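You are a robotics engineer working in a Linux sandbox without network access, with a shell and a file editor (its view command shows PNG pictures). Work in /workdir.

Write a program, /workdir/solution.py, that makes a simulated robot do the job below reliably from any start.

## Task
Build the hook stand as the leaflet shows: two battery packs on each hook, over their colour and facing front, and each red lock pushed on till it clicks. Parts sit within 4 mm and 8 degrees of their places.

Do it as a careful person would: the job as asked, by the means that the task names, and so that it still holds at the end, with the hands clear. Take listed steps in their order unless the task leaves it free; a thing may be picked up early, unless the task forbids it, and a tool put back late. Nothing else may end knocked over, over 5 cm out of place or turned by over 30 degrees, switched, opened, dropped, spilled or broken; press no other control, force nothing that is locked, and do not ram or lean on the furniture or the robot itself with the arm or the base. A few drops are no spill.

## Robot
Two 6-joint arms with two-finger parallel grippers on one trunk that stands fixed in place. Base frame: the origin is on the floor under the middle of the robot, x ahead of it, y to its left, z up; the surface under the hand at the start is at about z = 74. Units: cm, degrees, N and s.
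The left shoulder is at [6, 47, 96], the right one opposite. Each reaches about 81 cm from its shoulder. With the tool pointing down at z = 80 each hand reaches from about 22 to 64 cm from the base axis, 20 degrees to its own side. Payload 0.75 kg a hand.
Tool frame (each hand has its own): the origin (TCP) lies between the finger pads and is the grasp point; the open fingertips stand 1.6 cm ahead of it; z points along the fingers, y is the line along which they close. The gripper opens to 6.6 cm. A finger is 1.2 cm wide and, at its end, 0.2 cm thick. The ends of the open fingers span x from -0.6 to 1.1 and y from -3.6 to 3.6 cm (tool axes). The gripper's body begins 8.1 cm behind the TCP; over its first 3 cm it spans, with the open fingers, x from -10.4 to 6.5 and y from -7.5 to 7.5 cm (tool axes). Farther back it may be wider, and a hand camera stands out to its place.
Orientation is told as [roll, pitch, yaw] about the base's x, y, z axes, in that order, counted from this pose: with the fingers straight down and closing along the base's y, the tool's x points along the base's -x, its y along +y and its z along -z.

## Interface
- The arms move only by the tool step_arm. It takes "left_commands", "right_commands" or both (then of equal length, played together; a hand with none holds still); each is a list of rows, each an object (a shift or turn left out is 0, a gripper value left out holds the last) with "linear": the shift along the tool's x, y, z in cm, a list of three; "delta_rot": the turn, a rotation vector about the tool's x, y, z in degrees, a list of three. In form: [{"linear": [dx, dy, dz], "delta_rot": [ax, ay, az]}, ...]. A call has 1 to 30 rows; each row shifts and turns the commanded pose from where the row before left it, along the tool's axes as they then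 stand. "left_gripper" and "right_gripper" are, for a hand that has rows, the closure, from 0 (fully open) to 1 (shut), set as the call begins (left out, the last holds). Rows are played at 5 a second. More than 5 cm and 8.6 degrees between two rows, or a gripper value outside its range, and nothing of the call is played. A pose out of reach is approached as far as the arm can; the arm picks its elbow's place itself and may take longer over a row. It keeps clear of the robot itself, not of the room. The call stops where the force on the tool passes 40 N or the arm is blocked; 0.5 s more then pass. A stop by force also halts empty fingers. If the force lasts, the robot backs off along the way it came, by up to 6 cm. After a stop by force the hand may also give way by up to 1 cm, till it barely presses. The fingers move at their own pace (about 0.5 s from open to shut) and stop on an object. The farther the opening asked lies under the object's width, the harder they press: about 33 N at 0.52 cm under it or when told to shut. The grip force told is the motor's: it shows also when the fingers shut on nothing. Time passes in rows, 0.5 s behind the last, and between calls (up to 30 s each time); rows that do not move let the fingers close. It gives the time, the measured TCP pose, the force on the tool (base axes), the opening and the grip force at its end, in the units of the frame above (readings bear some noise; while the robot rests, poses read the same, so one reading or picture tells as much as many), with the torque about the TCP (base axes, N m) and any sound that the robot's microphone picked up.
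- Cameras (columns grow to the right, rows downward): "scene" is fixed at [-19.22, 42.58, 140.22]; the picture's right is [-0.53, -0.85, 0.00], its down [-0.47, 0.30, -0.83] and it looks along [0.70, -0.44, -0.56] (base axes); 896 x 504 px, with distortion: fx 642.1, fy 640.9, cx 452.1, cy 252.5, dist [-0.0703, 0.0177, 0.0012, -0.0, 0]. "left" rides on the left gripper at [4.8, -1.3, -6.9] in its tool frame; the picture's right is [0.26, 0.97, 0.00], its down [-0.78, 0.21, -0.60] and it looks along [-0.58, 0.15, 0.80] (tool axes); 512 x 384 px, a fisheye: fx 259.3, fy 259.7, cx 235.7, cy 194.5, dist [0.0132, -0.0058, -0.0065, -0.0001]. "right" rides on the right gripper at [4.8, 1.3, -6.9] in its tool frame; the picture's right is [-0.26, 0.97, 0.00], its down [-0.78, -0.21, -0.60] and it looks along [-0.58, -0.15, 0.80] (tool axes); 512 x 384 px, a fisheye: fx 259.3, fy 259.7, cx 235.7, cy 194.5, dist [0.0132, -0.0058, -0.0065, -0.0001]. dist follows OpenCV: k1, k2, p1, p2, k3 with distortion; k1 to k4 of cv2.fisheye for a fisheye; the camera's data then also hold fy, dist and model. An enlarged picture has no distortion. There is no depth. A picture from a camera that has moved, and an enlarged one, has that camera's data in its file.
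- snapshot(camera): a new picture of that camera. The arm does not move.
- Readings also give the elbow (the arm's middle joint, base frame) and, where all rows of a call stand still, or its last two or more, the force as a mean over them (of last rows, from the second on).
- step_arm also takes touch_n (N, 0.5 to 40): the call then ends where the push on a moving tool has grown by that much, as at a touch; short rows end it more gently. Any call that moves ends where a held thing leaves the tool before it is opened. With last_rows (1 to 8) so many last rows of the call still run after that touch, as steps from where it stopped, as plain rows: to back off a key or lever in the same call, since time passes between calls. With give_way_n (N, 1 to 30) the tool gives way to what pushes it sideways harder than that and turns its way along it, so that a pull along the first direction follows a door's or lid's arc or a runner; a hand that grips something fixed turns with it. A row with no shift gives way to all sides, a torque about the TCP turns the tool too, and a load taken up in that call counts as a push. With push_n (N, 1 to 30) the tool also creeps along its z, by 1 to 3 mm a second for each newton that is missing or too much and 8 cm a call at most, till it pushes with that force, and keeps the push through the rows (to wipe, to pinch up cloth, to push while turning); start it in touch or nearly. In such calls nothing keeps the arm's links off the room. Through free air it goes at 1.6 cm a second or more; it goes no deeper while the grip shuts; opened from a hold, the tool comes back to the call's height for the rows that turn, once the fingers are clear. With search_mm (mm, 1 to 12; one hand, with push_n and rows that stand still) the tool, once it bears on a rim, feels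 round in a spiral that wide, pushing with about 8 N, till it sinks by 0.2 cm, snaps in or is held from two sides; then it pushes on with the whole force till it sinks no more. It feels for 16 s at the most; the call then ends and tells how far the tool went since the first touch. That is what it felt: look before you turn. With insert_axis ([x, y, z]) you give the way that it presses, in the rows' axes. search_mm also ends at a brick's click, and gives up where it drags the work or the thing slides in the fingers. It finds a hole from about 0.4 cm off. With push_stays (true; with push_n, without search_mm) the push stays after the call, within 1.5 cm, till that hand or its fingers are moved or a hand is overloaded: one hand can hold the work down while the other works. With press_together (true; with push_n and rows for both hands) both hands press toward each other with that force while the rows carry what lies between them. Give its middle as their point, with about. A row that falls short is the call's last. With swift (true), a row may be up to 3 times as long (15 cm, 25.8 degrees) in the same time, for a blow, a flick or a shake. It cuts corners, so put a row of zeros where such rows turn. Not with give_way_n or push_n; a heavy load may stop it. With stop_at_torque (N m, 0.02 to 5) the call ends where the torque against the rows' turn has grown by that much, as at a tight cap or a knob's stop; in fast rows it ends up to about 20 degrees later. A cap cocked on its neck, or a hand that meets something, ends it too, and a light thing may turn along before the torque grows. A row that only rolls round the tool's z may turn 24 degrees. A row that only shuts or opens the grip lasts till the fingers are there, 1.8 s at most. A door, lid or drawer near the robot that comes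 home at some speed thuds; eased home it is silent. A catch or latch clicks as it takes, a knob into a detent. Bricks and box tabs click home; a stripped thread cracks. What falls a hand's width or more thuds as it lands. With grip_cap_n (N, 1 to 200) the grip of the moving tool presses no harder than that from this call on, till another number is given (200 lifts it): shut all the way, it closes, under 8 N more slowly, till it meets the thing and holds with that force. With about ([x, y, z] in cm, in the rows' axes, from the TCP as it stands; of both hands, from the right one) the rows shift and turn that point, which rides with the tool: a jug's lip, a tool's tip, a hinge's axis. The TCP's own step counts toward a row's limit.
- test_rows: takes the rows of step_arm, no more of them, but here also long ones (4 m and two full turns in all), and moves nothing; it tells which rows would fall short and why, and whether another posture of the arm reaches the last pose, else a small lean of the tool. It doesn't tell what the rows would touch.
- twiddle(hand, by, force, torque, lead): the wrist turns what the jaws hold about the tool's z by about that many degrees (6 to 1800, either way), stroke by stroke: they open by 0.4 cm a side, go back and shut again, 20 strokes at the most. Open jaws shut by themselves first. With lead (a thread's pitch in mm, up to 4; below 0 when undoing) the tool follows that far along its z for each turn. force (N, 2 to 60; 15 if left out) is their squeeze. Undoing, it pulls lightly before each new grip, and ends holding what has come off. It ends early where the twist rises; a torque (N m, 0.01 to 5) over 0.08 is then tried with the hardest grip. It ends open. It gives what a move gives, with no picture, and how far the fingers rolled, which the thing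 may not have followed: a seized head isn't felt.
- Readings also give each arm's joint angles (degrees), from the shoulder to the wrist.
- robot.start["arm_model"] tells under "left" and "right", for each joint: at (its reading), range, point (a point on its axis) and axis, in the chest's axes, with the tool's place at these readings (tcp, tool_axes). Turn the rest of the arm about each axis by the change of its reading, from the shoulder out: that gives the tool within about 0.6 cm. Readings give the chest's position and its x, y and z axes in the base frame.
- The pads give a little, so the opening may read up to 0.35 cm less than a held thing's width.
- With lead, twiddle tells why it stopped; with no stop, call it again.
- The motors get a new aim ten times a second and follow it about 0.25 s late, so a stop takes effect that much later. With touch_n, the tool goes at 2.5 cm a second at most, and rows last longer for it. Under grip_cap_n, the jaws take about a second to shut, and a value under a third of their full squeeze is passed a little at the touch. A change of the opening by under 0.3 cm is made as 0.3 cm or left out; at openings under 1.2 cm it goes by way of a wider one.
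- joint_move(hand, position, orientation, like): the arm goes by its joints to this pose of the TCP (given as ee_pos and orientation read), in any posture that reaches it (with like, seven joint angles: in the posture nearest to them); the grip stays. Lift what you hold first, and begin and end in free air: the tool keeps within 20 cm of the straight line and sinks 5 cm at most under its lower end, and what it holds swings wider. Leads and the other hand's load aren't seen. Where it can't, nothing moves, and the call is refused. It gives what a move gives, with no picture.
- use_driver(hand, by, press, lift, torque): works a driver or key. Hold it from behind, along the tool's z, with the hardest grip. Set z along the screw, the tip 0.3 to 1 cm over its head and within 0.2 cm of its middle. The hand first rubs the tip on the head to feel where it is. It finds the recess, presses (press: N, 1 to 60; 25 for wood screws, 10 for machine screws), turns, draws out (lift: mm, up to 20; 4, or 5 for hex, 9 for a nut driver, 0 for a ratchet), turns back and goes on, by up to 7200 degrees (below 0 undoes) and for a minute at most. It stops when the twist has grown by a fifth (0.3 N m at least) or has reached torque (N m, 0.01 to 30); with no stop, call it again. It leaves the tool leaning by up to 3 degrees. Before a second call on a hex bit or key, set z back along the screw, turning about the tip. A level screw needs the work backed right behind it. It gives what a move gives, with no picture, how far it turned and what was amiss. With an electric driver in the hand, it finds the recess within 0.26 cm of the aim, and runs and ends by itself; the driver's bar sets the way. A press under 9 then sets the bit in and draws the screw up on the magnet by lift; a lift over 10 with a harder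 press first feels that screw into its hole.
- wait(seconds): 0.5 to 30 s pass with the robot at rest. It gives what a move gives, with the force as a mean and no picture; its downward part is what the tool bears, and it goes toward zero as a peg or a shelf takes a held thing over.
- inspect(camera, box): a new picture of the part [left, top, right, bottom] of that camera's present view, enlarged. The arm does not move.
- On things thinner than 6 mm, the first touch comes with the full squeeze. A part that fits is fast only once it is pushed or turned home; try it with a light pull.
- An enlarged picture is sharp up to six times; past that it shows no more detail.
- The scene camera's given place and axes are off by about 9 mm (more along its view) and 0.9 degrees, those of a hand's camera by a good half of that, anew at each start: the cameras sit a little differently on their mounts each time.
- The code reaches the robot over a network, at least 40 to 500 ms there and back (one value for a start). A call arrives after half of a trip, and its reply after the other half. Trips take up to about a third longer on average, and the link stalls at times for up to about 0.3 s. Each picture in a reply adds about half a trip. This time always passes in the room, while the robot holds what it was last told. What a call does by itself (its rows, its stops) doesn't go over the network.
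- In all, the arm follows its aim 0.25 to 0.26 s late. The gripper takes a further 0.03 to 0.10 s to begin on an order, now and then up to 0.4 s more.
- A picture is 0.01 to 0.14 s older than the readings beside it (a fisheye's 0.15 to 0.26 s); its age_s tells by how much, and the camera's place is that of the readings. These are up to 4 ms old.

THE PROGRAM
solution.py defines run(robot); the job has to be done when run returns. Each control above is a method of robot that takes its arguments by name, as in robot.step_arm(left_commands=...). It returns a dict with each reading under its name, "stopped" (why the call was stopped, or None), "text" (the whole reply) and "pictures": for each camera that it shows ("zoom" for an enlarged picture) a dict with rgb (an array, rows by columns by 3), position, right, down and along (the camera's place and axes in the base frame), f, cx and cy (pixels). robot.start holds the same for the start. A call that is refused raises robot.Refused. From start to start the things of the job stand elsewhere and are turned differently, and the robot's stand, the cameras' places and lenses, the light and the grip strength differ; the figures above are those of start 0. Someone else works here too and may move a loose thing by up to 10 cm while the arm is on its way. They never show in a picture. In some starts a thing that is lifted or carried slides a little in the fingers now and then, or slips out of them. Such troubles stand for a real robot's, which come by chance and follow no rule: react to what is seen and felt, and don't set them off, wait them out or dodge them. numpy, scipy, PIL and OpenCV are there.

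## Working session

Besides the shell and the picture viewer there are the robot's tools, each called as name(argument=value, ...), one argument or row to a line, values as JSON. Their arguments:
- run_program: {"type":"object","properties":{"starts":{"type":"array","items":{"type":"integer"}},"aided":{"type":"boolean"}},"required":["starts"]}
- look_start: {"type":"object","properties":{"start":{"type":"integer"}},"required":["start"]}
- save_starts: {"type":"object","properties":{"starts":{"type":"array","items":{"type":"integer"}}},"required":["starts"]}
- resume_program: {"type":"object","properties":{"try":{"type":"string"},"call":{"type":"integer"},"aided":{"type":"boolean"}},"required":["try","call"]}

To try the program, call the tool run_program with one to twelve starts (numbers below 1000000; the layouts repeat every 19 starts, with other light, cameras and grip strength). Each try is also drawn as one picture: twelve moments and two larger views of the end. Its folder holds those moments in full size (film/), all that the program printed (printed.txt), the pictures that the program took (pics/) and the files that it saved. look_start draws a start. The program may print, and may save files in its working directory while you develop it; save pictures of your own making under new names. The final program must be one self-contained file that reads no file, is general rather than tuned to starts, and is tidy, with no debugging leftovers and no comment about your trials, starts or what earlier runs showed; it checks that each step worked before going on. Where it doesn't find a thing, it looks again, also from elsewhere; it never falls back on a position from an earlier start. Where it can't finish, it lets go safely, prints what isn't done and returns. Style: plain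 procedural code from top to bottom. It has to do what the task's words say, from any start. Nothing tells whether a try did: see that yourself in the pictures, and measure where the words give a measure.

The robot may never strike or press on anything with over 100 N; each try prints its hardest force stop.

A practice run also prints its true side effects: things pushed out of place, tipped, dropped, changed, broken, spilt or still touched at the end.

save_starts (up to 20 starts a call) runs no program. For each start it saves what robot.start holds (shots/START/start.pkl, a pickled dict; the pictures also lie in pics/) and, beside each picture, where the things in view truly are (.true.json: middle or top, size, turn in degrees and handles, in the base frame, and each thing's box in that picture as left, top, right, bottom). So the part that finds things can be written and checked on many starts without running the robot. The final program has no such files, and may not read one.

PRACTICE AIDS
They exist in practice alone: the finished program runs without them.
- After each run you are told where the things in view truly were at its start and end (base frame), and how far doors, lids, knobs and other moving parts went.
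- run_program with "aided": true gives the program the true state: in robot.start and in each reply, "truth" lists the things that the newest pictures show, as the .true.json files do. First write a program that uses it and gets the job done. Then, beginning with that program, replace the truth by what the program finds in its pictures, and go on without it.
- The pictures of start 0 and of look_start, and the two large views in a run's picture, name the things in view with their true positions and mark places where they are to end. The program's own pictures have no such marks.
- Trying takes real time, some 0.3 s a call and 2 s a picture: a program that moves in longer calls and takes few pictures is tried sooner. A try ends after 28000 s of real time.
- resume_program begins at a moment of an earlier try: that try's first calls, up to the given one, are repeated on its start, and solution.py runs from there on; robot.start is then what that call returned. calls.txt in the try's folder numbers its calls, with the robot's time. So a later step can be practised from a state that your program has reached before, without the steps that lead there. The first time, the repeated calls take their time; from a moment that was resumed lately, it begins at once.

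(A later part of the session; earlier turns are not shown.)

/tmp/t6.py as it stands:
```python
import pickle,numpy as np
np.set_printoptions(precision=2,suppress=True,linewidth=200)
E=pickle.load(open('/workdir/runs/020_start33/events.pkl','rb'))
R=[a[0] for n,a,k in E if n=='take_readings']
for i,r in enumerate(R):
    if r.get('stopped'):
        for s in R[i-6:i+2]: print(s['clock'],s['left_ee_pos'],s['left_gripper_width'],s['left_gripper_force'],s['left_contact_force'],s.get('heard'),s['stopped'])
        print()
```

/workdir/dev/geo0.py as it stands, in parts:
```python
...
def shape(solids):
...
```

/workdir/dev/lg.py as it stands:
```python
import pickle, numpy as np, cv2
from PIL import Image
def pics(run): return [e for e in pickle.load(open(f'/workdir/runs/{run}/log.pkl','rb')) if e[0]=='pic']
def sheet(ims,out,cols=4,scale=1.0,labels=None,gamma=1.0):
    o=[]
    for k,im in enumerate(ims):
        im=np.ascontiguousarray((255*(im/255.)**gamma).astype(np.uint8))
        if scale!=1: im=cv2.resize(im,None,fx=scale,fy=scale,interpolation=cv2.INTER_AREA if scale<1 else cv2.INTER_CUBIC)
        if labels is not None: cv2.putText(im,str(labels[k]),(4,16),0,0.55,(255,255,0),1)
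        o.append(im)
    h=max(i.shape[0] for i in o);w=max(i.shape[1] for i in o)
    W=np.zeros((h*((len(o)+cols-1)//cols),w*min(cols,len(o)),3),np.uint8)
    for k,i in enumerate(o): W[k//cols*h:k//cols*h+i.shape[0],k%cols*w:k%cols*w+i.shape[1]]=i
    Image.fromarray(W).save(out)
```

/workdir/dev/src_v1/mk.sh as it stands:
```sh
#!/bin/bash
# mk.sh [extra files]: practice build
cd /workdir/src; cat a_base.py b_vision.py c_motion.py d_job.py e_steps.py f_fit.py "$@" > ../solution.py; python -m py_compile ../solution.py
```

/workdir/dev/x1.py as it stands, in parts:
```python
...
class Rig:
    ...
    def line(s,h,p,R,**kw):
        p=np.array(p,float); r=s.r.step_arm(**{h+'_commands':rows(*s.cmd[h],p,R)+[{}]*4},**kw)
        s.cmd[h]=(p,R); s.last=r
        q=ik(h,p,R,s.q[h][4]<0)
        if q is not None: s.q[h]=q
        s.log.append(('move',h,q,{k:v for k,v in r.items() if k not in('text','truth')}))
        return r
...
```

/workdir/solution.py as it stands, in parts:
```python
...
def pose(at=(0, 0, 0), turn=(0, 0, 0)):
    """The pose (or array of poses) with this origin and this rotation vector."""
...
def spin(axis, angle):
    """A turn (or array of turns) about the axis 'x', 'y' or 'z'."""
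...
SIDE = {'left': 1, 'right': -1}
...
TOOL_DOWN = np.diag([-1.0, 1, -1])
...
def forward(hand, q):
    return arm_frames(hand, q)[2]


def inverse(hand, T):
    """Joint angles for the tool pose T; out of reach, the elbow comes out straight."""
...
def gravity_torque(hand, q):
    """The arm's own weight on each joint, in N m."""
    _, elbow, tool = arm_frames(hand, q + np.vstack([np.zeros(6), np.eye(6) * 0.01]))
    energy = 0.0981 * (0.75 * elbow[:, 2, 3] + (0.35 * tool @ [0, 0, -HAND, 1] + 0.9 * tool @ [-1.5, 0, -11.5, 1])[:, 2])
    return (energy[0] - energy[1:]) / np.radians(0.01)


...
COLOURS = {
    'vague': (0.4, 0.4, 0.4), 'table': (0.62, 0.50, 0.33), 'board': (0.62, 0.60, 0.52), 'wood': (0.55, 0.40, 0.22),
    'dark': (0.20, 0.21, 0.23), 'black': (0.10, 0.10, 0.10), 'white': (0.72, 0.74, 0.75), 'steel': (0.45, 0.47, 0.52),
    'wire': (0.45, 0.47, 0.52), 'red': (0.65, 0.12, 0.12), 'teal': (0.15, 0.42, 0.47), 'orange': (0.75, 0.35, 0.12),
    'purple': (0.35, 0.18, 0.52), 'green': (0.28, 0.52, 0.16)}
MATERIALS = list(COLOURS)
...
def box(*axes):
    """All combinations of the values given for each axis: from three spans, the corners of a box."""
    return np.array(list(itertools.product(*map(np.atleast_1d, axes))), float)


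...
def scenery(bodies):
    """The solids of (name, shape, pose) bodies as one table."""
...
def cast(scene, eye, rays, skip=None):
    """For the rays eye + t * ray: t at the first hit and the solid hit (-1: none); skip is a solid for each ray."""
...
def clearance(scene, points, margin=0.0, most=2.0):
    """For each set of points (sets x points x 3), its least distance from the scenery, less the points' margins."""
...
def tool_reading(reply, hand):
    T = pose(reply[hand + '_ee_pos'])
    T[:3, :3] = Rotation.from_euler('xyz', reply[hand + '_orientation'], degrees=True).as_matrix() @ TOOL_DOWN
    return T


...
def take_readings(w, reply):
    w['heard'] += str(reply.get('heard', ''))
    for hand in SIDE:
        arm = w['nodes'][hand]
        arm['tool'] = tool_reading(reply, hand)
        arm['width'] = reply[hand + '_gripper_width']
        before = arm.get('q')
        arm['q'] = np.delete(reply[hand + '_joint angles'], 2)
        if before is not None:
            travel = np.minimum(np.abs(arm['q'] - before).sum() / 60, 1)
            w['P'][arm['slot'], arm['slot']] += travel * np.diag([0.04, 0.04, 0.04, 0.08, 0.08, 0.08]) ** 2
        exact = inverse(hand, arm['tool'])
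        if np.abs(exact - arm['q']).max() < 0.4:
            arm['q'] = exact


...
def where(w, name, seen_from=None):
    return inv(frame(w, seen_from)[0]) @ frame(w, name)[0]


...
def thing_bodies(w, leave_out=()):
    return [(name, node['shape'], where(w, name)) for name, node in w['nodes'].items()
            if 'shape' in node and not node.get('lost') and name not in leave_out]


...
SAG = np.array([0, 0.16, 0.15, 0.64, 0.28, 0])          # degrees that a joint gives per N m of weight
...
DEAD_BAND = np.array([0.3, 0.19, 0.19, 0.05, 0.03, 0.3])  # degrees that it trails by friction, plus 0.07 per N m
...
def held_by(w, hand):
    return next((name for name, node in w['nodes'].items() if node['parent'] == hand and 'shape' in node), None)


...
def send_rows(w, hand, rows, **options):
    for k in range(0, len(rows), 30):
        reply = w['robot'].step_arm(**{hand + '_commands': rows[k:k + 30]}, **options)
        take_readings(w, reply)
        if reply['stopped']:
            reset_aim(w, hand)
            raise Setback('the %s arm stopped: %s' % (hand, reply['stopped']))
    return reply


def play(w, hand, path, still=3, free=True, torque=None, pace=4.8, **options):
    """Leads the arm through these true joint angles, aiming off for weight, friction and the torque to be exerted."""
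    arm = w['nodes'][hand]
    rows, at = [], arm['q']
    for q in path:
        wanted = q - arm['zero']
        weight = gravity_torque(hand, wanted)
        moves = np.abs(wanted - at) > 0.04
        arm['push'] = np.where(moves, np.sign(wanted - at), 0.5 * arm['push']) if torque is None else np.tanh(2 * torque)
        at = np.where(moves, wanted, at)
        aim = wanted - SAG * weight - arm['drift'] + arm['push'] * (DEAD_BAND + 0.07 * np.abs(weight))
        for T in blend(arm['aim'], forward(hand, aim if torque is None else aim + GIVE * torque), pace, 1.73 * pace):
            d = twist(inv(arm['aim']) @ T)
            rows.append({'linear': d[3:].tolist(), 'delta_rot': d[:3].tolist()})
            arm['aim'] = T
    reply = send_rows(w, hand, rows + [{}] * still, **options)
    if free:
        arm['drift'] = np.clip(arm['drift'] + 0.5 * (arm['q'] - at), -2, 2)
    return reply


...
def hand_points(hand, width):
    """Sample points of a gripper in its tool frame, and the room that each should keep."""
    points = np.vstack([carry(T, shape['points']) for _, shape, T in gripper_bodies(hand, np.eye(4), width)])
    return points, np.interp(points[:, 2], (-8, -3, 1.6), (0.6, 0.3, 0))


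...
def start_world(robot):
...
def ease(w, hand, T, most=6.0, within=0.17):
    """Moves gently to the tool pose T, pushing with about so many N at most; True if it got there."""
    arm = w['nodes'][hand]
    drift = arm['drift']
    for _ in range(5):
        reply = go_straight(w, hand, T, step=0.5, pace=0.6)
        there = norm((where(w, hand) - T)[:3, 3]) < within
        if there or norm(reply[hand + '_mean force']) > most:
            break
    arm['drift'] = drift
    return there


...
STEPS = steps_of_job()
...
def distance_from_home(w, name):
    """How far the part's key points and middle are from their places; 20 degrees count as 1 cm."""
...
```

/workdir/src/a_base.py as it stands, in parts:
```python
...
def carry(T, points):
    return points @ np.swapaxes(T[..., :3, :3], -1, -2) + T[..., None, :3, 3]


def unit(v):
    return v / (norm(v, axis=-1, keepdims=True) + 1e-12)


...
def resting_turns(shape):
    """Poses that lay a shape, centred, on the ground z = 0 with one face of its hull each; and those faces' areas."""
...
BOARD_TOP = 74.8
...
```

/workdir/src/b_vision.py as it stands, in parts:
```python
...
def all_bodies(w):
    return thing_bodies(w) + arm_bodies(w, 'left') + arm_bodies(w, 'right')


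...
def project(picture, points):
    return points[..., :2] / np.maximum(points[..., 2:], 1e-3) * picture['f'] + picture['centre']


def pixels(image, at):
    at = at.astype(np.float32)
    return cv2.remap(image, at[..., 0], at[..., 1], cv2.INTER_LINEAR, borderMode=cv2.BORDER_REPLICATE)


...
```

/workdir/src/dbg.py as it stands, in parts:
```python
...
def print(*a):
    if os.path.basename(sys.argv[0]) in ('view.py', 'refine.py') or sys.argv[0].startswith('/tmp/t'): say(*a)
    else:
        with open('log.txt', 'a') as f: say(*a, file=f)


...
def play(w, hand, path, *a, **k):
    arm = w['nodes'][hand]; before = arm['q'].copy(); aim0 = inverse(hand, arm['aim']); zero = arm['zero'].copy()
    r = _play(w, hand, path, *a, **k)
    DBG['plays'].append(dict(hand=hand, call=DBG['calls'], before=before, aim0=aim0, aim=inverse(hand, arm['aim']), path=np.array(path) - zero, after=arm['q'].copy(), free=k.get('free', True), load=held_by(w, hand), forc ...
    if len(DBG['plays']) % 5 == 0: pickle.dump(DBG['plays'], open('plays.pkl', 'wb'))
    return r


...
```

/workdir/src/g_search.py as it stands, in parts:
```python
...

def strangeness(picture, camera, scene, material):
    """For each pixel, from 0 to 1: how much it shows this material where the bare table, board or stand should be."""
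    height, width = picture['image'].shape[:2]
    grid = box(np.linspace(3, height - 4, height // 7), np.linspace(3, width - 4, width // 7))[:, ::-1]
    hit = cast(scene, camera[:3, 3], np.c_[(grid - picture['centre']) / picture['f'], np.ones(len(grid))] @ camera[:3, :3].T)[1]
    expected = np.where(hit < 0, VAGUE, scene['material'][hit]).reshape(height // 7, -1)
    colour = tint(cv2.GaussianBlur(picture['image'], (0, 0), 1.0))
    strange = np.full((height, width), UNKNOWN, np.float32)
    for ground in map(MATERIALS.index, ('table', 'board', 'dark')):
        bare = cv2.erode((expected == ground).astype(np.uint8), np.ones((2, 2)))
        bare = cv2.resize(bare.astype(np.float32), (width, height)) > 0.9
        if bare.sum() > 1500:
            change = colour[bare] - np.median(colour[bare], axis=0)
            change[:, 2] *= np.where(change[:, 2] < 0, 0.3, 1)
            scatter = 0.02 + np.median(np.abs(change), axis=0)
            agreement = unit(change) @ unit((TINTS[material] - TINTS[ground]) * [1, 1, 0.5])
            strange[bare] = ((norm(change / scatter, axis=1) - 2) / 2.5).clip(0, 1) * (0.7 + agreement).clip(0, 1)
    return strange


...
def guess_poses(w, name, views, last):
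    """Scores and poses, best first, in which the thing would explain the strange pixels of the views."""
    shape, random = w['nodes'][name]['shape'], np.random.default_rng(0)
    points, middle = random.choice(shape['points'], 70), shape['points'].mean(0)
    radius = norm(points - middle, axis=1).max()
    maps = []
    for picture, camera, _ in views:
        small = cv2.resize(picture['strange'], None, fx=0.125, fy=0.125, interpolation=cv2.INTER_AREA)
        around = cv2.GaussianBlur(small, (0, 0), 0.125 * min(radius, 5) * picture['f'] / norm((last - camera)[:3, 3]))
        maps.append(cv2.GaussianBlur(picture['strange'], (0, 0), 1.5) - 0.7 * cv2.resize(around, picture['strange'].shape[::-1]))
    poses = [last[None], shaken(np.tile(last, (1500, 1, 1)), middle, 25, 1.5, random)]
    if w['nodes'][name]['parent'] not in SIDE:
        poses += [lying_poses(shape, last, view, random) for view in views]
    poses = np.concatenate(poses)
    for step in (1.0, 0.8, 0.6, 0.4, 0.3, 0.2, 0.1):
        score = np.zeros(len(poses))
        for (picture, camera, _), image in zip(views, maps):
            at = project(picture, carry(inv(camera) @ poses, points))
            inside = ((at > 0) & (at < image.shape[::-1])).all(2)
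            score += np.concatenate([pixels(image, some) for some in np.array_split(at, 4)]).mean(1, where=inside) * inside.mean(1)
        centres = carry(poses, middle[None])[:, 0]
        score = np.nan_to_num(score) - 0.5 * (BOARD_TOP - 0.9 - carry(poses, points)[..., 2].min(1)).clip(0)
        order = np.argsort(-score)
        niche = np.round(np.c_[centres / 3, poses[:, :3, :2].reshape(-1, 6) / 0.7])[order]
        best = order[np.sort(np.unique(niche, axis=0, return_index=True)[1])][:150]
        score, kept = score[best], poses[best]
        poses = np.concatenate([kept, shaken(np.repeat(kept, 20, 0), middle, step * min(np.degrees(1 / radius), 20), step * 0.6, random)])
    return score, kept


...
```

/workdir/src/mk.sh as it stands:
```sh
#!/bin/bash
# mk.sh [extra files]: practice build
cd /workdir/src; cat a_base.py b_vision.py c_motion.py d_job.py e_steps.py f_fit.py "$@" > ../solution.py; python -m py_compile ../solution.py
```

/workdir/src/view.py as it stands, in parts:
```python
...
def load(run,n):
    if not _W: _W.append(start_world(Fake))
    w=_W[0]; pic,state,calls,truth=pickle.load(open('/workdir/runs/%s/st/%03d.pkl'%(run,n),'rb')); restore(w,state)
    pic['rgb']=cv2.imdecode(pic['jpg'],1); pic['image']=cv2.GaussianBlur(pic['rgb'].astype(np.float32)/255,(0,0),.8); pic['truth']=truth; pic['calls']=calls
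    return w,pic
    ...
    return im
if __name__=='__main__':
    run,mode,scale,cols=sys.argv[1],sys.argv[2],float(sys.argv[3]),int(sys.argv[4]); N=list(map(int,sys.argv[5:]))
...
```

View /tmp/a.png

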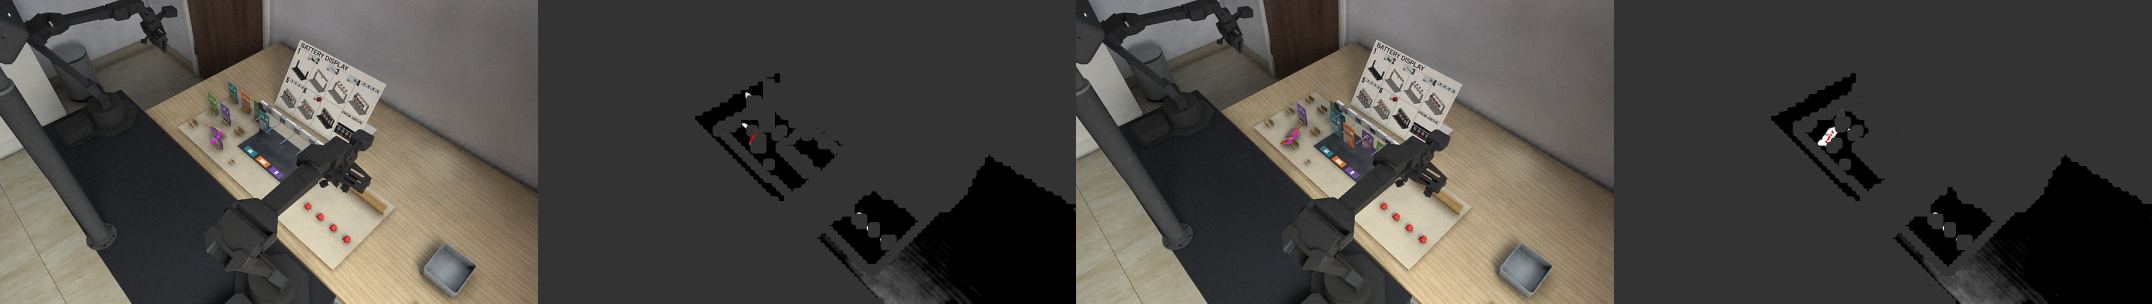

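```bash
cd /workdir/src; python - <<'EOF'
s=open('g_search.py').read()
old=s[s.index("            inside = ((at > 0) & (at < image.shape[::-1])).all(2)"):s.index("        order = np.argsort(-score)")]
new='''            inside = ((at > 0) & (at < image.shape[::-1])).all(2)
            covered = (np.concatenate([pixels(image, some) for some in np.array_split(at, 4)]) * inside).mean(1)
            sight = unit((inv(poses) @ camera)[:, :3, 3])
            score += (covered - 0.05) * (((sight @ area_form) * sight).sum(1) + 0.05) ** 0.25
        centres = carry(poses, middle[None])[:, 0]
        score -= 0.5 * (BOARD_TOP - 0.9 - carry(poses, points)[..., 2].min(1)).clip(0)
'''
s=s.replace(old,new)
s=s.replace('''    radius = norm(points - middle, axis=1).max()
    maps = []
''','''    radius, area_form = norm(points - middle, axis=1).max(), inv(np.cov(shape['points'].T))
    area_form /= np.linalg.eigvalsh(area_form).max()      # gives the square of the share of its area that is seen
    maps = []
''')
open('g_search.py','w').write(s)
EOF
./mk.sh dbg.py x_f.py; cd ..; python /tmp/t6.py 020_start33 "orange pack 1" 306;  python /tmp/t6.py 020_start36 "lock 1" 380 381
```

```text
1.4978508949279785
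0.19881653785705566
0.47 [ 89.69 -62.16 -67.02 -18.7   25.73   2.48]
0.47 [ 86.51 -54.39 -72.72 -18.36  26.32   2.  ]
0.47 [ 91.64 -54.27 -74.4  -18.42  26.18   1.97]
0.47 [-41.85  75.6   -8.43 -17.13  26.66   1.49]
   identify orange pack 1 2.1 0.97 0.97 [-39.83  78.24  -6.08 -17.01  26.67   1.76]
0.3555588722229004
1.784398078918457
0.4142582416534424
0.65 [-20.81 -98.42 -55.63  -5.22 -23.18   1.37]
0.65 [115.08  49.99 -61.87  -4.95 -23.06   0.82]
0.65 [-24.46  58.37  35.71  -4.65 -22.9    0.35]
0.65 [-28.35  63.45  33.61  -4.66 -22.94   0.35]
   identify lock 1 2.6 0.98 0.99 [127.63  -6.2    4.67  -4.96 -22.94   0.34]
0.7262694835662842
```

run_program(
  starts=[20,22,27,28,32,37],
  aided=true,
)

```text
start 20: the program crashed; ended at 76 s after 31 calls; force stops 0; side effects: none; picture: runs/021_start20/film.png
truly, at the start (base frame, cm): notched crossbar middle [35.8, 4.5, 76.3], turned -90.0 degrees; display hook middle [55.2, -12.2, 79.4], turned -90.0 degrees; battery pack middle [59.3, 49.5, 79.5], turned -90.0 degrees; battery pack middle [48.3, 32.3, 79.5], turned -90.0 degrees; display hook middle [55.3, -18.0, 79.5], turned -90.0 degrees; battery pack middle [59.3, 40.9, 79.5], turned -90.0 degrees; battery pack middle [37.3, 49.5, 79.5], turned -90.0 degrees; display hook middle [55.3, -23.8, 79.4], turned -90.0 degrees; battery pack middle [48.3, 40.9, 79.5], turned -90.0 degrees; battery pack middle [37.3, 32.3, 79.5], turned -90.0 degrees; display hook middle [55.3, -29.6, 79.5], turned -90.0 degrees; battery pack middle [59.3, 32.3, 79.5], turned -90.0 degrees; battery pack middle [48.3, 49.5, 79.5], turned -90.0 degrees; stop lock middle [42.3, -12.2, 75.7], turned -90.0 degrees; stop lock middle [42.3, -18.0, 75.7],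 turned -90.0 degrees; stop lock middle [42.3, -23.8, 75.7], turned -90.0 degrees
truly, at the end (base frame, cm): notched crossbar middle [35.8, 4.5, 76.3], turned -90.0 degrees; display hook middle [55.2, -12.2, 79.4], turned -90.0 degrees; battery pack middle [59.3, 49.5, 79.5], turned -90.0 degrees; battery pack middle [48.3, 32.3, 79.5], turned -90.0 degrees; display hook middle [55.3, -18.0, 79.5], turned -90.0 degrees; battery pack middle [59.3, 40.9, 79.5], turned -90.0 degrees; battery pack middle [37.3, 49.5, 79.5], turned -90.0 degrees; display hook middle [55.3, -23.8, 79.4], turned -90.0 degrees; battery pack middle [48.3, 40.9, 79.5], turned -90.0 degrees; battery pack middle [37.3, 32.3, 79.5], turned -90.0 degrees; display hook middle [55.3, -29.6, 79.5], turned -90.0 degrees; battery pack middle [59.3, 32.3, 79.5], turned -90.0 degrees; battery pack middle [48.3, 49.5, 79.5], turned -90.0 degrees; stop lock middle [42.3, -12.2, 75.7], turned -90.0 degrees; stop lock middle [42.3, -18.0, 75.7], turned -90.0 degrees; stop lock middle [42.3, -23.8, 75.7], turned -90.0 degrees
Traceback (most recent call last):
  File "solution.py", line 2108, in run
    if is_lost(w, name): search(w, name)
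                         ~~~~~~^^^^^^^^^
  File "solution.py", line 2072, in search
    print('search', name, stamp()); _search(w, name)
                                    ~~~~~~~^^^^^^^^^
  File "solution.py", line 1780, in search
    candidates = [last] * (k == 0 and fit_anew(w, name, views, [last])[1] > 0.65)
                 ~~~~~~~^~~~~~~~~~~~~~~~~~~~~~~~~~~~~~~~~~~~~~~~~~~~~~~~~~~~~~~~~
TypeError: can't multiply sequence by non-int of type 'numpy.bool'

start 22: the program crashed; ended at 71 s after 31 calls; force stops 0; side effects: none; picture: runs/021_start22/film.png
truly, at the start (base frame, cm): notched crossbar middle [38.7, -15.8, 76.3], turned 93.0 degrees; display hook middle [60.3, -27.2, 79.5], turned -90.0 degrees; battery pack middle [64.3, 34.5, 79.5], turned -90.0 degrees; battery pack middle [53.3, 17.3, 79.5], turned -90.0 degrees; display hook middle [60.3, -33.0, 79.5], turned -90.0 degrees; battery pack middle [64.3, 25.9, 79.5], turned -90.0 degrees; battery pack middle [42.3, 34.5, 79.5], turned -90.0 degrees; display hook middle [60.3, -38.8, 79.5], turned -90.0 degrees; battery pack middle [53.3, 25.9, 79.5], turned -90.0 degrees; battery pack middle [42.3, 17.3, 79.5], turned -90.0 degrees; display hook middle [60.3, -44.6, 79.5], turned -90.0 degrees; battery pack middle [64.3, 17.3, 79.5], turned -90.0 degrees; battery pack middle [53.3, 34.5, 79.5], turned -90.0 degrees; stop lock middle [47.3, -27.2, 75.7], turned -90.0 degrees; stop lock middle [47.3, -33.0, 75.7], turned -90.0 degrees; stop lock middle [47.3, -38.8, 75.7], turned -90.0 degrees
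truly, at the end (base frame, cm): notched crossbar middle [38.7, -15.8, 76.3], turned 93.0 degrees; display hook middle [60.3, -27.2, 79.5], turned -90.0 degrees; battery pack middle [64.3, 34.5, 79.5], turned -90.0 degrees; battery pack middle [53.3, 17.3, 79.5], turned -90.0 degrees; display hook middle [60.3, -33.0, 79.5], turned -90.0 degrees; battery pack middle [64.3, 25.9, 79.5], turned -90.0 degrees; battery pack middle [42.3, 34.5, 79.5], turned -90.0 degrees; display hook middle [60.3, -38.8, 79.5], turned -90.0 degrees; battery pack middle [53.3, 25.9, 79.5], turned -90.0 degrees; battery pack middle [42.3, 17.3, 79.5], turned -90.0 degrees; display hook middle [60.3, -44.6, 79.5], turned -90.0 degrees; battery pack middle [64.3, 17.3, 79.5], turned -90.0 degrees; battery pack middle [53.3, 34.5, 79.5], turned -90.0 degrees; stop lock middle [47.3, -27.2, 75.7], turned -90.0 degrees; stop lock middle [47.3, -33.0, 75.7], turned -90.0 degrees; stop lock middle [47.3, -38.8, 75.7], turned -90.0 degrees
Traceback (most recent call last):
  File "solution.py", line 2108, in run
    if is_lost(w, name): search(w, name)
                         ~~~~~~^^^^^^^^^
  File "solution.py", line 2072, in search
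    print('search', name, stamp()); _search(w, name)
                                    ~~~~~~~^^^^^^^^^
  File "solution.py", line 1780, in search
    candidates = [last] * (k == 0 and fit_anew(w, name, views, [last])[1] > 0.65)
                 ~~~~~~~^~~~~~~~~~~~~~~~~~~~~~~~~~~~~~~~~~~~~~~~~~~~~~~~~~~~~~~~~
TypeError: can't multiply sequence by non-int of type 'numpy.bool'

start 27: the program crashed; ended at 72 s after 31 calls; force stops 0; side effects: none; picture: runs/021_start27/film.png
truly, at the start (base frame, cm): notched crossbar middle [33.5, -18.5, 74.8], turned -101.0 degrees; display hook middle [60.3, -32.2, 79.5], turned -90.0 degrees; battery pack middle [64.3, 29.5, 79.5], turned -90.0 degrees; battery pack middle [53.3, 12.3, 79.5], turned -90.0 degrees; display hook middle [60.3, -38.0, 79.5], turned -90.0 degrees; battery pack middle [64.3, 20.9, 79.5], turned -90.0 degrees; battery pack middle [42.3, 29.5, 79.5], turned -90.0 degrees; display hook middle [60.3, -43.8, 79.5], turned -90.0 degrees; battery pack middle [53.3, 20.9, 79.5], turned -90.0 degrees; battery pack middle [42.3, 12.3, 79.5], turned -90.0 degrees; display hook middle [60.3, -49.6, 79.5], turned -90.0 degrees; battery pack middle [64.3, 12.3, 79.5], turned -90.0 degrees; battery pack middle [53.3, 29.5, 79.5], turned -90.0 degrees; stop lock middle [47.3, -32.2, 75.7], turned -90.0 degrees; stop lock middle [47.3, -38.0, 75.7], turned -90.0 degrees; stop lock middle [47.3, -43.8, 75.7], turned -90.0 degrees
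truly, at the end (base frame, cm): notched crossbar middle [33.5, -18.5, 74.8], turned -101.0 degrees; display hook middle [60.3, -32.2, 79.5], turned -90.0 degrees; battery pack middle [64.3, 29.5, 79.5], turned -90.0 degrees; battery pack middle [53.3, 12.3, 79.5], turned -90.0 degrees; display hook middle [60.3, -38.0, 79.5], turned -90.0 degrees; battery pack middle [64.3, 20.9, 79.5], turned -90.0 degrees; battery pack middle [42.3, 29.5, 79.5], turned -90.0 degrees; display hook middle [60.3, -43.8, 79.5], turned -90.0 degrees; battery pack middle [53.3, 20.9, 79.5], turned -90.0 degrees; battery pack middle [42.3, 12.3, 79.5], turned -90.0 degrees; display hook middle [60.3, -49.6, 79.5], turned -90.0 degrees; battery pack middle [64.3, 12.3, 79.5], turned -90.0 degrees; battery pack middle [53.3, 29.5, 79.5], turned -90.0 degrees; stop lock middle [47.3, -32.2, 75.7], turned -90.0 degrees; stop lock middle [47.3, -38.0, 75.7], turned -90.0 degrees; stop lock middle [47.3, -43.8, 75.7], turned -90.0 degrees
Traceback (most recent call last):
  File "solution.py", line 2108, in run
    if is_lost(w, name): search(w, name)
                         ~~~~~~^^^^^^^^^
  File "solution.py", line 2072, in search
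    print('search', name, stamp()); _search(w, name)
                                    ~~~~~~~^^^^^^^^^
  File "solution.py", line 1780, in search
    candidates = [last] * (k == 0 and fit_anew(w, name, views, [last])[1] > 0.65)
                 ~~~~~~~^~~~~~~~~~~~~~~~~~~~~~~~~~~~~~~~~~~~~~~~~~~~~~~~~~~~~~~~~
TypeError: can't multiply sequence by non-int of type 'numpy.bool'

start 28: the program crashed; ended at 82 s after 31 calls; force stops 0; side effects: none; picture: runs/021_start28/film.png
truly, at the start (base frame, cm): notched crossbar middle [61.3, -9.4, 75.5], turned -89.0 degrees; display hook middle [50.3, -22.2, 79.5], turned -90.0 degrees; battery pack middle [54.3, 39.5, 79.5], turned -90.0 degrees; battery pack middle [43.3, 22.3, 79.5], turned -90.0 degrees; display hook middle [50.3, -28.0, 79.5], turned -90.0 degrees; battery pack middle [54.3, 30.9, 79.5], turned -90.0 degrees; battery pack middle [32.3, 39.5, 79.5], turned -90.0 degrees; display hook middle [50.3, -33.8, 79.5], turned -90.0 degrees; battery pack middle [43.3, 30.9, 79.5], turned -90.0 degrees; battery pack middle [32.3, 22.3, 79.5], turned -90.0 degrees; display hook middle [50.3, -39.6, 79.5], turned -90.0 degrees; battery pack middle [54.3, 22.3, 79.5], turned -90.0 degrees; battery pack middle [43.3, 39.5, 79.5], turned -90.0 degrees; stop lock middle [37.3, -22.2, 75.7], turned -90.0 degrees; stop lock middle [37.3, -28.0, 75.7], turned -90.0 degrees; stop lock middle [37.3, -33.8, 75.7], turned -90.0 degrees
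truly, at the end (base frame, cm): notched crossbar middle [61.3, -9.4, 75.5], turned -89.0 degrees; display hook middle [50.3, -22.2, 79.5], turned -90.0 degrees; battery pack middle [54.3, 39.5, 79.5], turned -90.0 degrees; battery pack middle [43.3, 22.3, 79.5], turned -90.0 degrees; display hook middle [50.3, -28.0, 79.5], turned -90.0 degrees; battery pack middle [54.3, 30.9, 79.5], turned -90.0 degrees; battery pack middle [32.3, 39.5, 79.5], turned -90.0 degrees; display hook middle [50.3, -33.8, 79.5], turned -90.0 degrees; battery pack middle [43.3, 30.9, 79.5], turned -90.0 degrees; battery pack middle [32.3, 22.3, 79.5], turned -90.0 degrees; display hook middle [50.3, -39.6, 79.5], turned -90.0 degrees; battery pack middle [54.3, 22.3, 79.5], turned -90.0 degrees; battery pack middle [43.3, 39.5, 79.5], turned -90.0 degrees; stop lock middle [37.3, -22.2, 75.7], turned -90.0 degrees; stop lock middle [37.3, -28.0, 75.7], turned -90.0 degrees; stop lock middle [37.3, -33.8, 75.7], turned -90.0 degrees
Traceback (most recent call last):
  File "solution.py", line 2108, in run
    if is_lost(w, name): search(w, name)
                         ~~~~~~^^^^^^^^^
  File "solution.py", line 2072, in search
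    print('search', name, stamp()); _search(w, name)
                                    ~~~~~~~^^^^^^^^^
  File "solution.py", line 1780, in search
    candidates = [last] * (k == 0 and fit_anew(w, name, views, [last])[1] > 0.65)
                 ~~~~~~~^~~~~~~~~~~~~~~~~~~~~~~~~~~~~~~~~~~~~~~~~~~~~~~~~~~~~~~~~
TypeError: can't multiply sequence by non-int of type 'numpy.bool'

start 32: the program crashed; ended at 69 s after 31 calls; force stops 0; side effects: none; picture: runs/021_start32/film.png
truly, at the start (base frame, cm): notched crossbar middle [33.4, 3.1, 74.8], turned 80.0 degrees; display hook middle [60.3, -27.2, 79.5], turned -90.0 degrees; battery pack middle [64.3, 34.5, 79.5], turned -90.0 degrees; battery pack middle [53.3, 17.3, 79.5], turned -90.0 degrees; display hook middle [60.3, -33.0, 79.5], turned -90.0 degrees; battery pack middle [64.3, 25.9, 79.5], turned -90.0 degrees; battery pack middle [42.3, 34.5, 79.5], turned -90.0 degrees; display hook middle [60.3, -38.8, 79.5], turned -90.0 degrees; battery pack middle [53.3, 25.9, 79.5], turned -90.0 degrees; battery pack middle [42.3, 17.3, 79.5], turned -90.0 degrees; display hook middle [60.3, -44.6, 79.5], turned -90.0 degrees; battery pack middle [64.3, 17.3, 79.5], turned -90.0 degrees; battery pack middle [53.3, 34.5, 79.5], turned -90.0 degrees; stop lock middle [47.3, -27.2, 75.7], turned -90.0 degrees; stop lock middle [47.3, -33.0, 75.7], turned -90.0 degrees; stop lock middle [47.3, -38.8, 75.7], turned -90.0 degrees
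truly, at the end (base frame, cm): notched crossbar middle [33.4, 3.1, 74.8], turned 80.0 degrees; display hook middle [60.3, -27.2, 79.5], turned -90.0 degrees; battery pack middle [64.3, 34.5, 79.5], turned -90.0 degrees; battery pack middle [53.3, 17.3, 79.5], turned -90.0 degrees; display hook middle [60.3, -33.0, 79.5], turned -90.0 degrees; battery pack middle [64.3, 25.9, 79.5], turned -90.0 degrees; battery pack middle [42.3, 34.5, 79.5], turned -90.0 degrees; display hook middle [60.3, -38.8, 79.5], turned -90.0 degrees; battery pack middle [53.3, 25.9, 79.5], turned -90.0 degrees; battery pack middle [42.3, 17.3, 79.5], turned -90.0 degrees; display hook middle [60.3, -44.6, 79.5], turned -90.0 degrees; battery pack middle [64.3, 17.3, 79.5], turned -90.0 degrees; battery pack middle [53.3, 34.5, 79.5], turned -90.0 degrees; stop lock middle [47.3, -27.2, 75.7], turned -90.0 degrees; stop lock middle [47.3, -33.0, 75.7], turned -90.0 degrees; stop lock middle [47.3, -38.8, 75.7], turned -90.0 degrees
Traceback (most recent call last):
  File "solution.py", line 2108, in run
    if is_lost(w, name): search(w, name)
                         ~~~~~~^^^^^^^^^
  File "solution.py", line 2072, in search
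    print('search', name, stamp()); _search(w, name)
                                    ~~~~~~~^^^^^^^^^
  File "solution.py", line 1780, in search
    candidates = [last] * (k == 0 and fit_anew(w, name, views, [last])[1] > 0.65)
                 ~~~~~~~^~~~~~~~~~~~~~~~~~~~~~~~~~~~~~~~~~~~~~~~~~~~~~~~~~~~~~~~~
TypeError: can't multiply sequence by non-int of type 'numpy.bool'

start 37: the program crashed; ended at 68 s after 31 calls; force stops 0; side effects: none; picture: runs/021_start37/film.png
truly, at the start (base frame, cm): notched crossbar middle [41.6, -3.5, 76.3], turned -97.0 degrees; display hook middle [65.3, -17.2, 79.5], turned -90.0 degrees; battery pack middle [69.3, 44.5, 79.5], turned -90.0 degrees; battery pack middle [58.3, 27.3, 79.5], turned -90.0 degrees; display hook middle [65.3, -23.0, 79.5], turned -90.0 degrees; battery pack middle [69.3, 35.9, 79.5], turned -90.0 degrees; battery pack middle [47.3, 44.5, 79.5], turned -90.0 degrees; display hook middle [65.3, -28.8, 79.5], turned -90.0 degrees; battery pack middle [58.3, 35.9, 79.5], turned -90.0 degrees; battery pack middle [47.3, 27.3, 79.5], turned -90.0 degrees; display hook middle [65.3, -34.6, 79.5], turned -90.0 degrees; battery pack middle [69.3, 27.3, 79.5], turned -90.0 degrees; battery pack middle [58.3, 44.5, 79.5], turned -90.0 degrees; stop lock middle [52.3, -17.2, 75.7], turned -90.0 degrees; stop lock middle [52.3, -23.0, 75.7], turned -90.0 degrees; stop lock middle [52.3, -28.8, 75.7], turned -90.0 degrees
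truly, at the end (base frame, cm): notched crossbar middle [41.6, -3.5, 76.3], turned -97.0 degrees; display hook middle [65.3, -17.2, 79.5], turned -90.0 degrees; battery pack middle [69.3, 44.5, 79.5], turned -90.0 degrees; battery pack middle [58.3, 27.3, 79.5], turned -90.0 degrees; display hook middle [65.3, -23.0, 79.5], turned -90.0 degrees; battery pack middle [69.3, 35.9, 79.5], turned -90.0 degrees; battery pack middle [47.3, 44.5, 79.5], turned -90.0 degrees; display hook middle [65.3, -28.8, 79.5], turned -90.0 degrees; battery pack middle [58.3, 35.9, 79.5], turned -90.0 degrees; battery pack middle [47.3, 27.3, 79.5], turned -90.0 degrees; display hook middle [65.3, -34.6, 79.5], turned -90.0 degrees; battery pack middle [69.3, 27.3, 79.5], turned -90.0 degrees; battery pack middle [58.3, 44.5, 79.5], turned -90.0 degrees; stop lock middle [52.3, -17.2, 75.7], turned -90.0 degrees; stop lock middle [52.3, -23.0, 75.7], turned -90.0 degrees; stop lock middle [52.3, -28.8, 75.7], turned -90.0 degrees
Traceback (most recent call last):
  File "solution.py", line 2108, in run
    if is_lost(w, name): search(w, name)
                         ~~~~~~^^^^^^^^^
  File "solution.py", line 2072, in search
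    print('search', name, stamp()); _search(w, name)
                                    ~~~~~~~^^^^^^^^^
  File "solution.py", line 1780, in search
    candidates = [last] * (k == 0 and fit_anew(w, name, views, [last])[1] > 0.65)
                 ~~~~~~~^~~~~~~~~~~~~~~~~~~~~~~~~~~~~~~~~~~~~~~~~~~~~~~~~~~~~~~~~
TypeError: can't multiply sequence by non-int of type 'numpy.bool'
```

```bash
cd /workdir/src; sed -i 's/candidates = \[last\] \* (k == 0 and fit_anew(w, name, views, \[last\])\[1\] > 0.65)/candidates = [last] if k == 0 and fit_anew(w, name, views, [last])[1] > 0.65 else []/' g_search.py
cat > mock.py <<'EOF'
"""mock.py LAYOUT [events]: smoke test of solution.py on a kinematic mock (run in a scratch dir). events: drop:NAME nudge:NAME slide:NAME gone:NAME"""
import sys, os, pickle, shutil, numpy as np, cv2
L=int(sys.argv[1]); EV=[e.replace('_',' ').split(':') for e in sys.argv[2:]]
d='/workdir/runs/mock_start%d'%L; shutil.rmtree(d,ignore_errors=True); os.makedirs(d); os.chdir(d)
G={'__name__':'sol'}; exec(compile(open('/workdir/solution.py').read(),'/workdir/solution.py','exec'),G); globals().update({k:v for k,v in G.items() if k not in('__name__','print','sys')})
XY={0:(35.8,-5),1:(35.8,10),2:(40.8,0),3:(40.8,-5),4:(35.8,0),5:(40.8,5),6:(35.8,0),7:(35.8,5),8:(40.8,-10),9:(30.8,0),10:(40.8,10),11:(30.8,-5),12:(30.8,-5),13:(40.8,-5),14:(30.8,-10),15:(30.8,5),16:(40.8,0),17:(30.8,0),18:(45.8,5)}
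BAR={1:(35.8,4.4,0),3:(38.7,-15.8,3),4:(31.7,-14.9,7),6:(31.7,-12.1,-9),7:(33.3,-.2,-4),10:(37.6,2.3,5),18:(41.6,-3.5,-7),9:(61.3,-9.4,1),8:(33.5,-18.5,-11),13:(33.4,3.1,-10)}
rng=np.random.default_rng(L); COL=np.array(list(COLOURS.values()),np.float32)
class Mock:
    class Refused(Exception): pass
    def __init__(s):
        s.start=pickle.load(open('/workdir/shots/%d/start.pkl'%L,'rb')); s.w=w=start_world(s); N=w['nodes']; x,y=XY[L]; N['kit']['T']=pose((x+20,y,74.8)); s.heard=''
        if L in BAR:
            bx,by,a=BAR[L]; T=pose((bx,by,74.0 if L==9 else 74.8),(0,0,a))
            if L in(8,13): T=pose((bx,by,74.8),(0,0,a))@pose(turn=(0,90,0))@pose((0,0,-1.55))
            N['crossbar']['T']=inv(N['kit']['T'])@T
        s.aim={h:N[h]['tool'] for h in SIDE}
    def reply(s,stopped=None):
        r={'stopped':stopped,'text':'','heard':s.heard}; s.heard=''
        for h in SIDE:
            a=s.w['nodes'][h]; T=a['tool']; r.update({h+'_ee_pos':T[:3,3].tolist(),h+'_orientation':Rotation.from_matrix(T[:3,:3]@TOOL_DOWN).as_euler('xyz',degrees=True).tolist(),h+'_gripper_width':a['width'],h+'_joint angles':np.insert(a['q'],2,0),h+'_mean force':[0,0,0],h+'_contact_force':[0,0,0]})
        return r
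    def move(s,h,T):
        s.aim[h]=T; q=inverse(h,T); a=s.w['nodes'][h]; q=q+SAG*gravity_torque(h,q); e=q-a['q']; band=DEAD_BAND+.07*np.abs(gravity_torque(h,q)); a['q']=a['q']+np.sign(e)*np.maximum(np.abs(e)-band,0); a['tool']=forward(h,a['q'])
    def joint_move(s,hand,position,orientation,like):
        s.move(hand,tool_reading({hand+'_ee_pos':position,hand+'_orientation':orientation},hand)); return s.reply()
    def set(s,n,parent,T): s.w['nodes'][n].update(T=inv(where(s.w,parent))@T,parent=parent)
    def fall(s,n,keep=False):
        w=s.w; T=where(w,n); sh=w['nodes'][n]['shape']; R,A=resting_turns(sh); sc=scenery(thing_bodies(w,[n]))
        for k in range(500):
            p=where(w,n,'kit')[:3,3]*[1,1,0]+np.r_[rng.normal(size=2)*(2+k/20),0]; p[0]=max(p[0],-21)
            O=pose((0,0,-carry(T,sh['points'])[:,2].min()))@pose(-T[:3,3]*[1,1,0])@T if keep else spin('z',rng.uniform(0,360))@R[rng.choice(len(A),p=A/A.sum())]
            for z in (0,.6):
                C=where(w,'kit')@pose(p+[0,0,z])@O; c=clearance(sc,carry(pose((0,0,.1))@C,sh['points'])[None])[0]
                if 0.05<c<.15: s.set(n,'kit',C); return
    def event(s,kind,n):
        if [kind,n] in EV: EV.remove([kind,n]); print('EVENT',kind,n); return True
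    def step_arm(s,**k):
        h='left' if 'left_commands' in k else 'right'; w=s.w; a=w['nodes'][h]; rows=k[h+'_commands']; assert 0<len(rows)<=30; load=held_by(w,h)
        if h+'_gripper' in k:
            op=6.6*(1-k[h+'_gripper']); a['width']=op
            if load and op>0.1:
                base,goal=STEPS[load]; s.set(load,base,where(w,load))
                if distance_from_home(w,load)<.5: w['nodes'][load]['T']=goal
                else: s.fall(load,True)
            elif op<.1:
                T=where(w,h)
                for n in STEPS:
                    sc=scenery([b for b in thing_bodies(w) if b[0]==n]); P=box((0,.35,.7),0,np.linspace(.4,1.55,12)); t=[]
                    for sg in(1,-1):
                        eye=carry(T,np.array([(.35,sg*300,1.)]))[0]; t.append(np.min(cast(sc,eye,(carry(T,P)-eye)/300)[0]))
                    if np.isfinite(t[0]) and max(abs(300-t[0]),abs(300-t[1]))<3.4:
                        a['width']=600-t[0]-t[1]-.05; s.set(n,h,T@pose((0,-(t[1]-t[0])/2,0))@inv(T)@where(w,n)); break
        for i,r in enumerate(rows):
            lin,rot=r.get('linear',(0,0,0)),r.get('delta_rot',(0,0,0)); assert norm(lin)<=5 and norm(rot)<=8.6
            s.move(h,s.aim[h]@pose(lin,rot)); load=held_by(w,h)
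            if load and i==5 and norm(lin)>1.5:
                if s.event('slide',load): w['nodes'][load]['T']=pose((.35,0,1),(0,35,0))@pose((-.35,0,-1))@w['nodes'][load]['T']
                if s.event('drop',load): s.fall(load); a['width']=0; return s.reply('the held thing left the tool')
                if s.event('gone',load): s.set(load,'kit',pose((0,0,0))); a['width']=0; return s.reply('the held thing left the tool')
            if i==3 and not load:
                for kind,n in list(EV):
                    if kind=='nudge' and norm((where(w,n)-where(w,h))[:3,3])<(22 if n=='stand' else 12) and (n!='stand' or w['nodes']['hook 1']['parent']=='crossbar') and s.event(kind,n):
                        if n=='stand': w['nodes'][n]['T']=pose((-5,2,0),(0,0,8))@w['nodes'][n]['T']
                        else: s.fall(n,True)
        if any(r for r in rows):
            pts=carry(where(w,h),hand_points(h,a['width'])[0]); c=clearance(scenery(thing_bodies(w,[load])),pts[None])[0]
            if c<-.3: print('TOUCH',h,round(c,2),G.get('DBG',{}).get('calls'))
        return s.reply()
    def inspect(s,camera,box):
        lens=s.start['pictures'][camera]; assert box[2]>box[0] and box[3]>box[1],box
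        B=np.array([(box[0],(box[1]+box[3])/2),(box[2],(box[1]+box[3])/2),((box[0]+box[2])/2,box[1]),((box[0]+box[2])/2,box[3])]); n=(B-[lens['cx'],lens['cy']])/lens['f']
        if camera!='scene': r=norm(n,axis=1,keepdims=True)+1e-9; n=n/r*np.tan(r.clip(0,1.13))
        W,H=(896,506) if camera=='scene' else (512,512); f=min(W/np.ptp(n[:,0]),H/np.ptp(n[:,1])); c=np.array([W,H])/2-f*(n.min(0)+n.max(0))/2
        cam=where(s.w,camera+' camera'); Z=np.full((H,W),np.inf,np.float32); im=np.full((H,W,3),.35,np.float32); u=((np.arange(W)-c[0])/f).astype(np.float32); v=((np.arange(H)-c[1])/f).astype(np.float32)
        for name,sh,T in all_bodies(s.w):
            M=inv(cam)@T; PL=(sh['planes']@inv(M)).astype(np.float32)
            for k,C in enumerate(carry(M,sh['corners'])):
                if C[:,2].max()<.5: continue
                lo,hi=np.zeros(2,int),np.array([W,H])
                if C[:,2].min()>.3: p=C[:,:2]/C[:,2:]*f+c; lo,hi=np.clip(p.min(0),0,hi).astype(int),np.clip(p.max(0)+2,0,hi).astype(int)
                if (hi<=lo).any(): continue
                sl=np.s_[lo[1]:hi[1],lo[0]:hi[0]]; en=np.zeros(Z[sl].shape,np.float32); lv=en+1e9; shade=en.copy()
                for p in np.unique(PL[k],axis=0):
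                    sp=p[0]*u[None,lo[0]:hi[0]]+p[1]*v[lo[1]:hi[1],None]+p[2]+1e-9; t=-p[3]/sp; m=(sp<0)&(t>en); en[m]=t[m]; shade[m]=.8+.2*(cam[:3,:3]@p[:3])@(-.4,.3,.85); lv=np.where(sp>0,np.minimum(lv,t),lv)
                m=(en>0)&(en<lv)&(en<Z[sl]); Z[sl][m]=en[m]; col=COL[sh['material'][k]]
                if name in SIDE: col=COL[MATERIALS.index('black')]
                if 'pack' in name: col=COL[sh['material'][0]]
                im[sl][m]=shade[m][:,None]*col
                if 'pack' in name and k==0:
                    X=carry(inv(M),np.stack(np.broadcast_arrays(u[None,lo[0]:hi[0]]*en,v[lo[1]:hi[1],None]*en,en),-1)); im[sl][m&(X[...,0]>.12)&(abs(X[...,1])<2.3)&(abs(X[...,2]-2.2)<.6)]=.7
        im=cv2.GaussianBlur(im,(0,0),.7)+rng.normal(0,.005,im.shape)
        r=s.reply(); r['pictures']={'zoom':{'rgb':(im.clip(0,1)*255).astype(np.uint8),'f':f,'cx':c[0]+.25,'cy':c[1]+.25}}; return r
m=Mock()
def press(w,hand,T,force):
    if force[0]>15: w['heard']+='snap'
    return G['play'](w,hand,[inverse(hand,T)],free=False)
G['press']=press
G['run'](m)
print('truly off:',{n:(round(distance_from_home(m.w,n),2),m.w['nodes'][n]['parent']) for n in STEPS if m.w['nodes'][n]['parent']!=STEPS[n][0]},'unused',EV)
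EOF
./mk.sh dbg.py; cd ..; export OMP_NUM_THREADS=1 OPENBLAS_NUM_THREADS=1; (time timeout 560 python src/mock.py 8 drop:hook_2 drop:teal_pack_1 nudge:lock_1 drop:lock_2 slide:orange_pack_1 > /tmp/m8.txt 2>&1) 2>&1 | grep real & (timeout 560 python src/mock.py 9 nudge:stand drop:crossbar nudge:hook_3 drop:purple_pack_1 gone:green_pack_1 > /tmp/m9.txt 2>&1); wait; tail -n 12 /tmp/m8.txt /tmp/m9.txt | cut -c1-220
```

```text
real	1m7.543s
==> /tmp/m8.txt <==
EVENT nudge lock 1
EVENT drop hook 2
Not done: hook 2, hook 3, hook 4, teal pack 1, orange pack 1, purple pack 1, green pack 1, teal pack 2, orange pack 2, purple pack 2, green pack 2, lock 1, lock 2, lock 3, lock 4 (no hand can take the hook 2 to its place
truly off: {'hook 2': (np.float64(36.57), 'kit'), 'hook 3': (np.float64(32.49), 'kit'), 'hook 4': (np.float64(31.01), 'kit'), 'teal pack 1': (np.float64(13.75), 'kit'), 'orange pack 1': (np.float64(69.59), 'kit'), 'purpl

==> /tmp/m9.txt <==
Not done: crossbar, hook 1, hook 2, hook 3, hook 4, teal pack 1, orange pack 1, purple pack 1, green pack 1, teal pack 2, orange pack 2, purple pack 2, green pack 2, lock 1, lock 2, lock 3, lock 4 (no hand can take the c
truly off: {'crossbar': (np.float64(21.26), 'kit'), 'hook 1': (np.float64(25.14), 'kit'), 'hook 2': (np.float64(23.67), 'kit'), 'hook 3': (np.float64(22.21), 'kit'), 'hook 4': (np.float64(20.77), 'kit'), 'teal pack 1': (
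```

```bash
cd /workdir; sed -i "s/print('truly off:'.*/print('truly off:',[n for n in STEPS if m.w['nodes'][n]['parent']!=STEPS[n][0]][:3],'unused',EV)/" src/mock.py; tail -n 12 runs/mock_start8/log.txt | cut -c1-200; head -12 runs/mock_start9/log.txt | cut -c1-200
```

```text
   identify hook 2 3.9 0.86 0.86 [-61.18  80.92 -79.74   8.41 -28.23   1.27]
found hook 2 on kit at [ 69.31 -34.01  76.12] x [-0.3 -1.  -0. ] z [ 1.  -0.3 -0. ] None [c191 p101 62s cpu50]
plan hook 2 inf NONE  [c191 p101 62s cpu50]
SETBACK no hand can take the hook 2 to its place [c191 p101 62s cpu50] [6.6, 1.7]
== setback hook 2 [c191 p101 62s cpu50]
search hook 2 [c194 p103 62s cpu50]
   patch 0 2 0.44 [ 64.4  -72.08 -83.58   6.   -27.63   0.66] 1 [c197 p105 64s cpu52]
   identify hook 2 3.7 0.84 0.86 [-61.31  80.97 -80.12   8.4  -28.24   1.27]
found hook 2 on kit at [ 69.35 -34.03  76.09] x [-0.3 -1.  -0. ] z [ 1.  -0.3 -0. ] None [c200 p107 67s cpu55]
plan hook 2 inf NONE  [c200 p107 67s cpu55]
SETBACK no hand can take the hook 2 to its place [c200 p107 67s cpu55] [6.6, 1.7]
== setback hook 2 [c200 p107 67s cpu55]
== survey [c28 p10 7s cpu6]
search crossbar [c28 p10 7s cpu6]
   patch 0 2 0.24 [-135.62   -9.55  117.15   12.39   -5.32    2.07] 1 [c31 p12 8s cpu7]
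   identify crossbar 3.1 0.78 0.78 [-149.55   -1.52   98.86  -10.04   -0.56    1.11]
found crossbar on kit at [39.38 -0.57 75.29] x [ 0.4  0.  -0.9] z [-0.9  0.  -0.4] None [c35 p14 11s cpu10]
plan crossbar inf NONE  [c35 p14 11s cpu10]
SETBACK no hand can take the crossbar to its place [c35 p14 11s cpu10] [6.6, 6.6]
== setback crossbar [c35 p14 11s cpu10]
search crossbar [c37 p15 11s cpu10]
   patch 0 2 0.36 [ 126.72    3.86 -126.01   12.98   -9.85    0.16] 2 [c40 p17 13s cpu11]
   identify crossbar 3.5 0.72 0.72 [   0.11 -114.14   -0.08  -10.06    2.01    1.23]
found crossbar on kit at [39.36  2.02 75.38] x [-0.4 -0.   0.9] z [-0.9  0.  -0.4] None [c43 p19 16s cpu14]
```

```bash
cd /workdir; cat > /tmp/t7.py <<'EOF'
import sys; sys.path.insert(0,'/workdir/src')
from view import *
ims=[]
for s in (20,22,27,28,32,37):
    w,pic=load('021_start%d'%s,2); G=box(np.linspace(50,-35,256),np.linspace(65,-65,391),-0.8)
    im=np.ascontiguousarray(pixels(pic['rgb'],project(pic,carry(where(w,'kit',pic['camera']),G)).reshape(256,391,2)))
    for x in (10,20,30): cv2.line(im,(0,(50-x)*3),(390,(50-x)*3),(255,0,0),1)
    for y in (-20,0,20): cv2.line(im,((65-y)*3,0),((65-y)*3,130),(255,0,0),1)
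    ims.append(im)
sheet(ims,'/tmp/a.png',3,1)
EOF
python /tmp/t7.py
```

```text
(no output)
```

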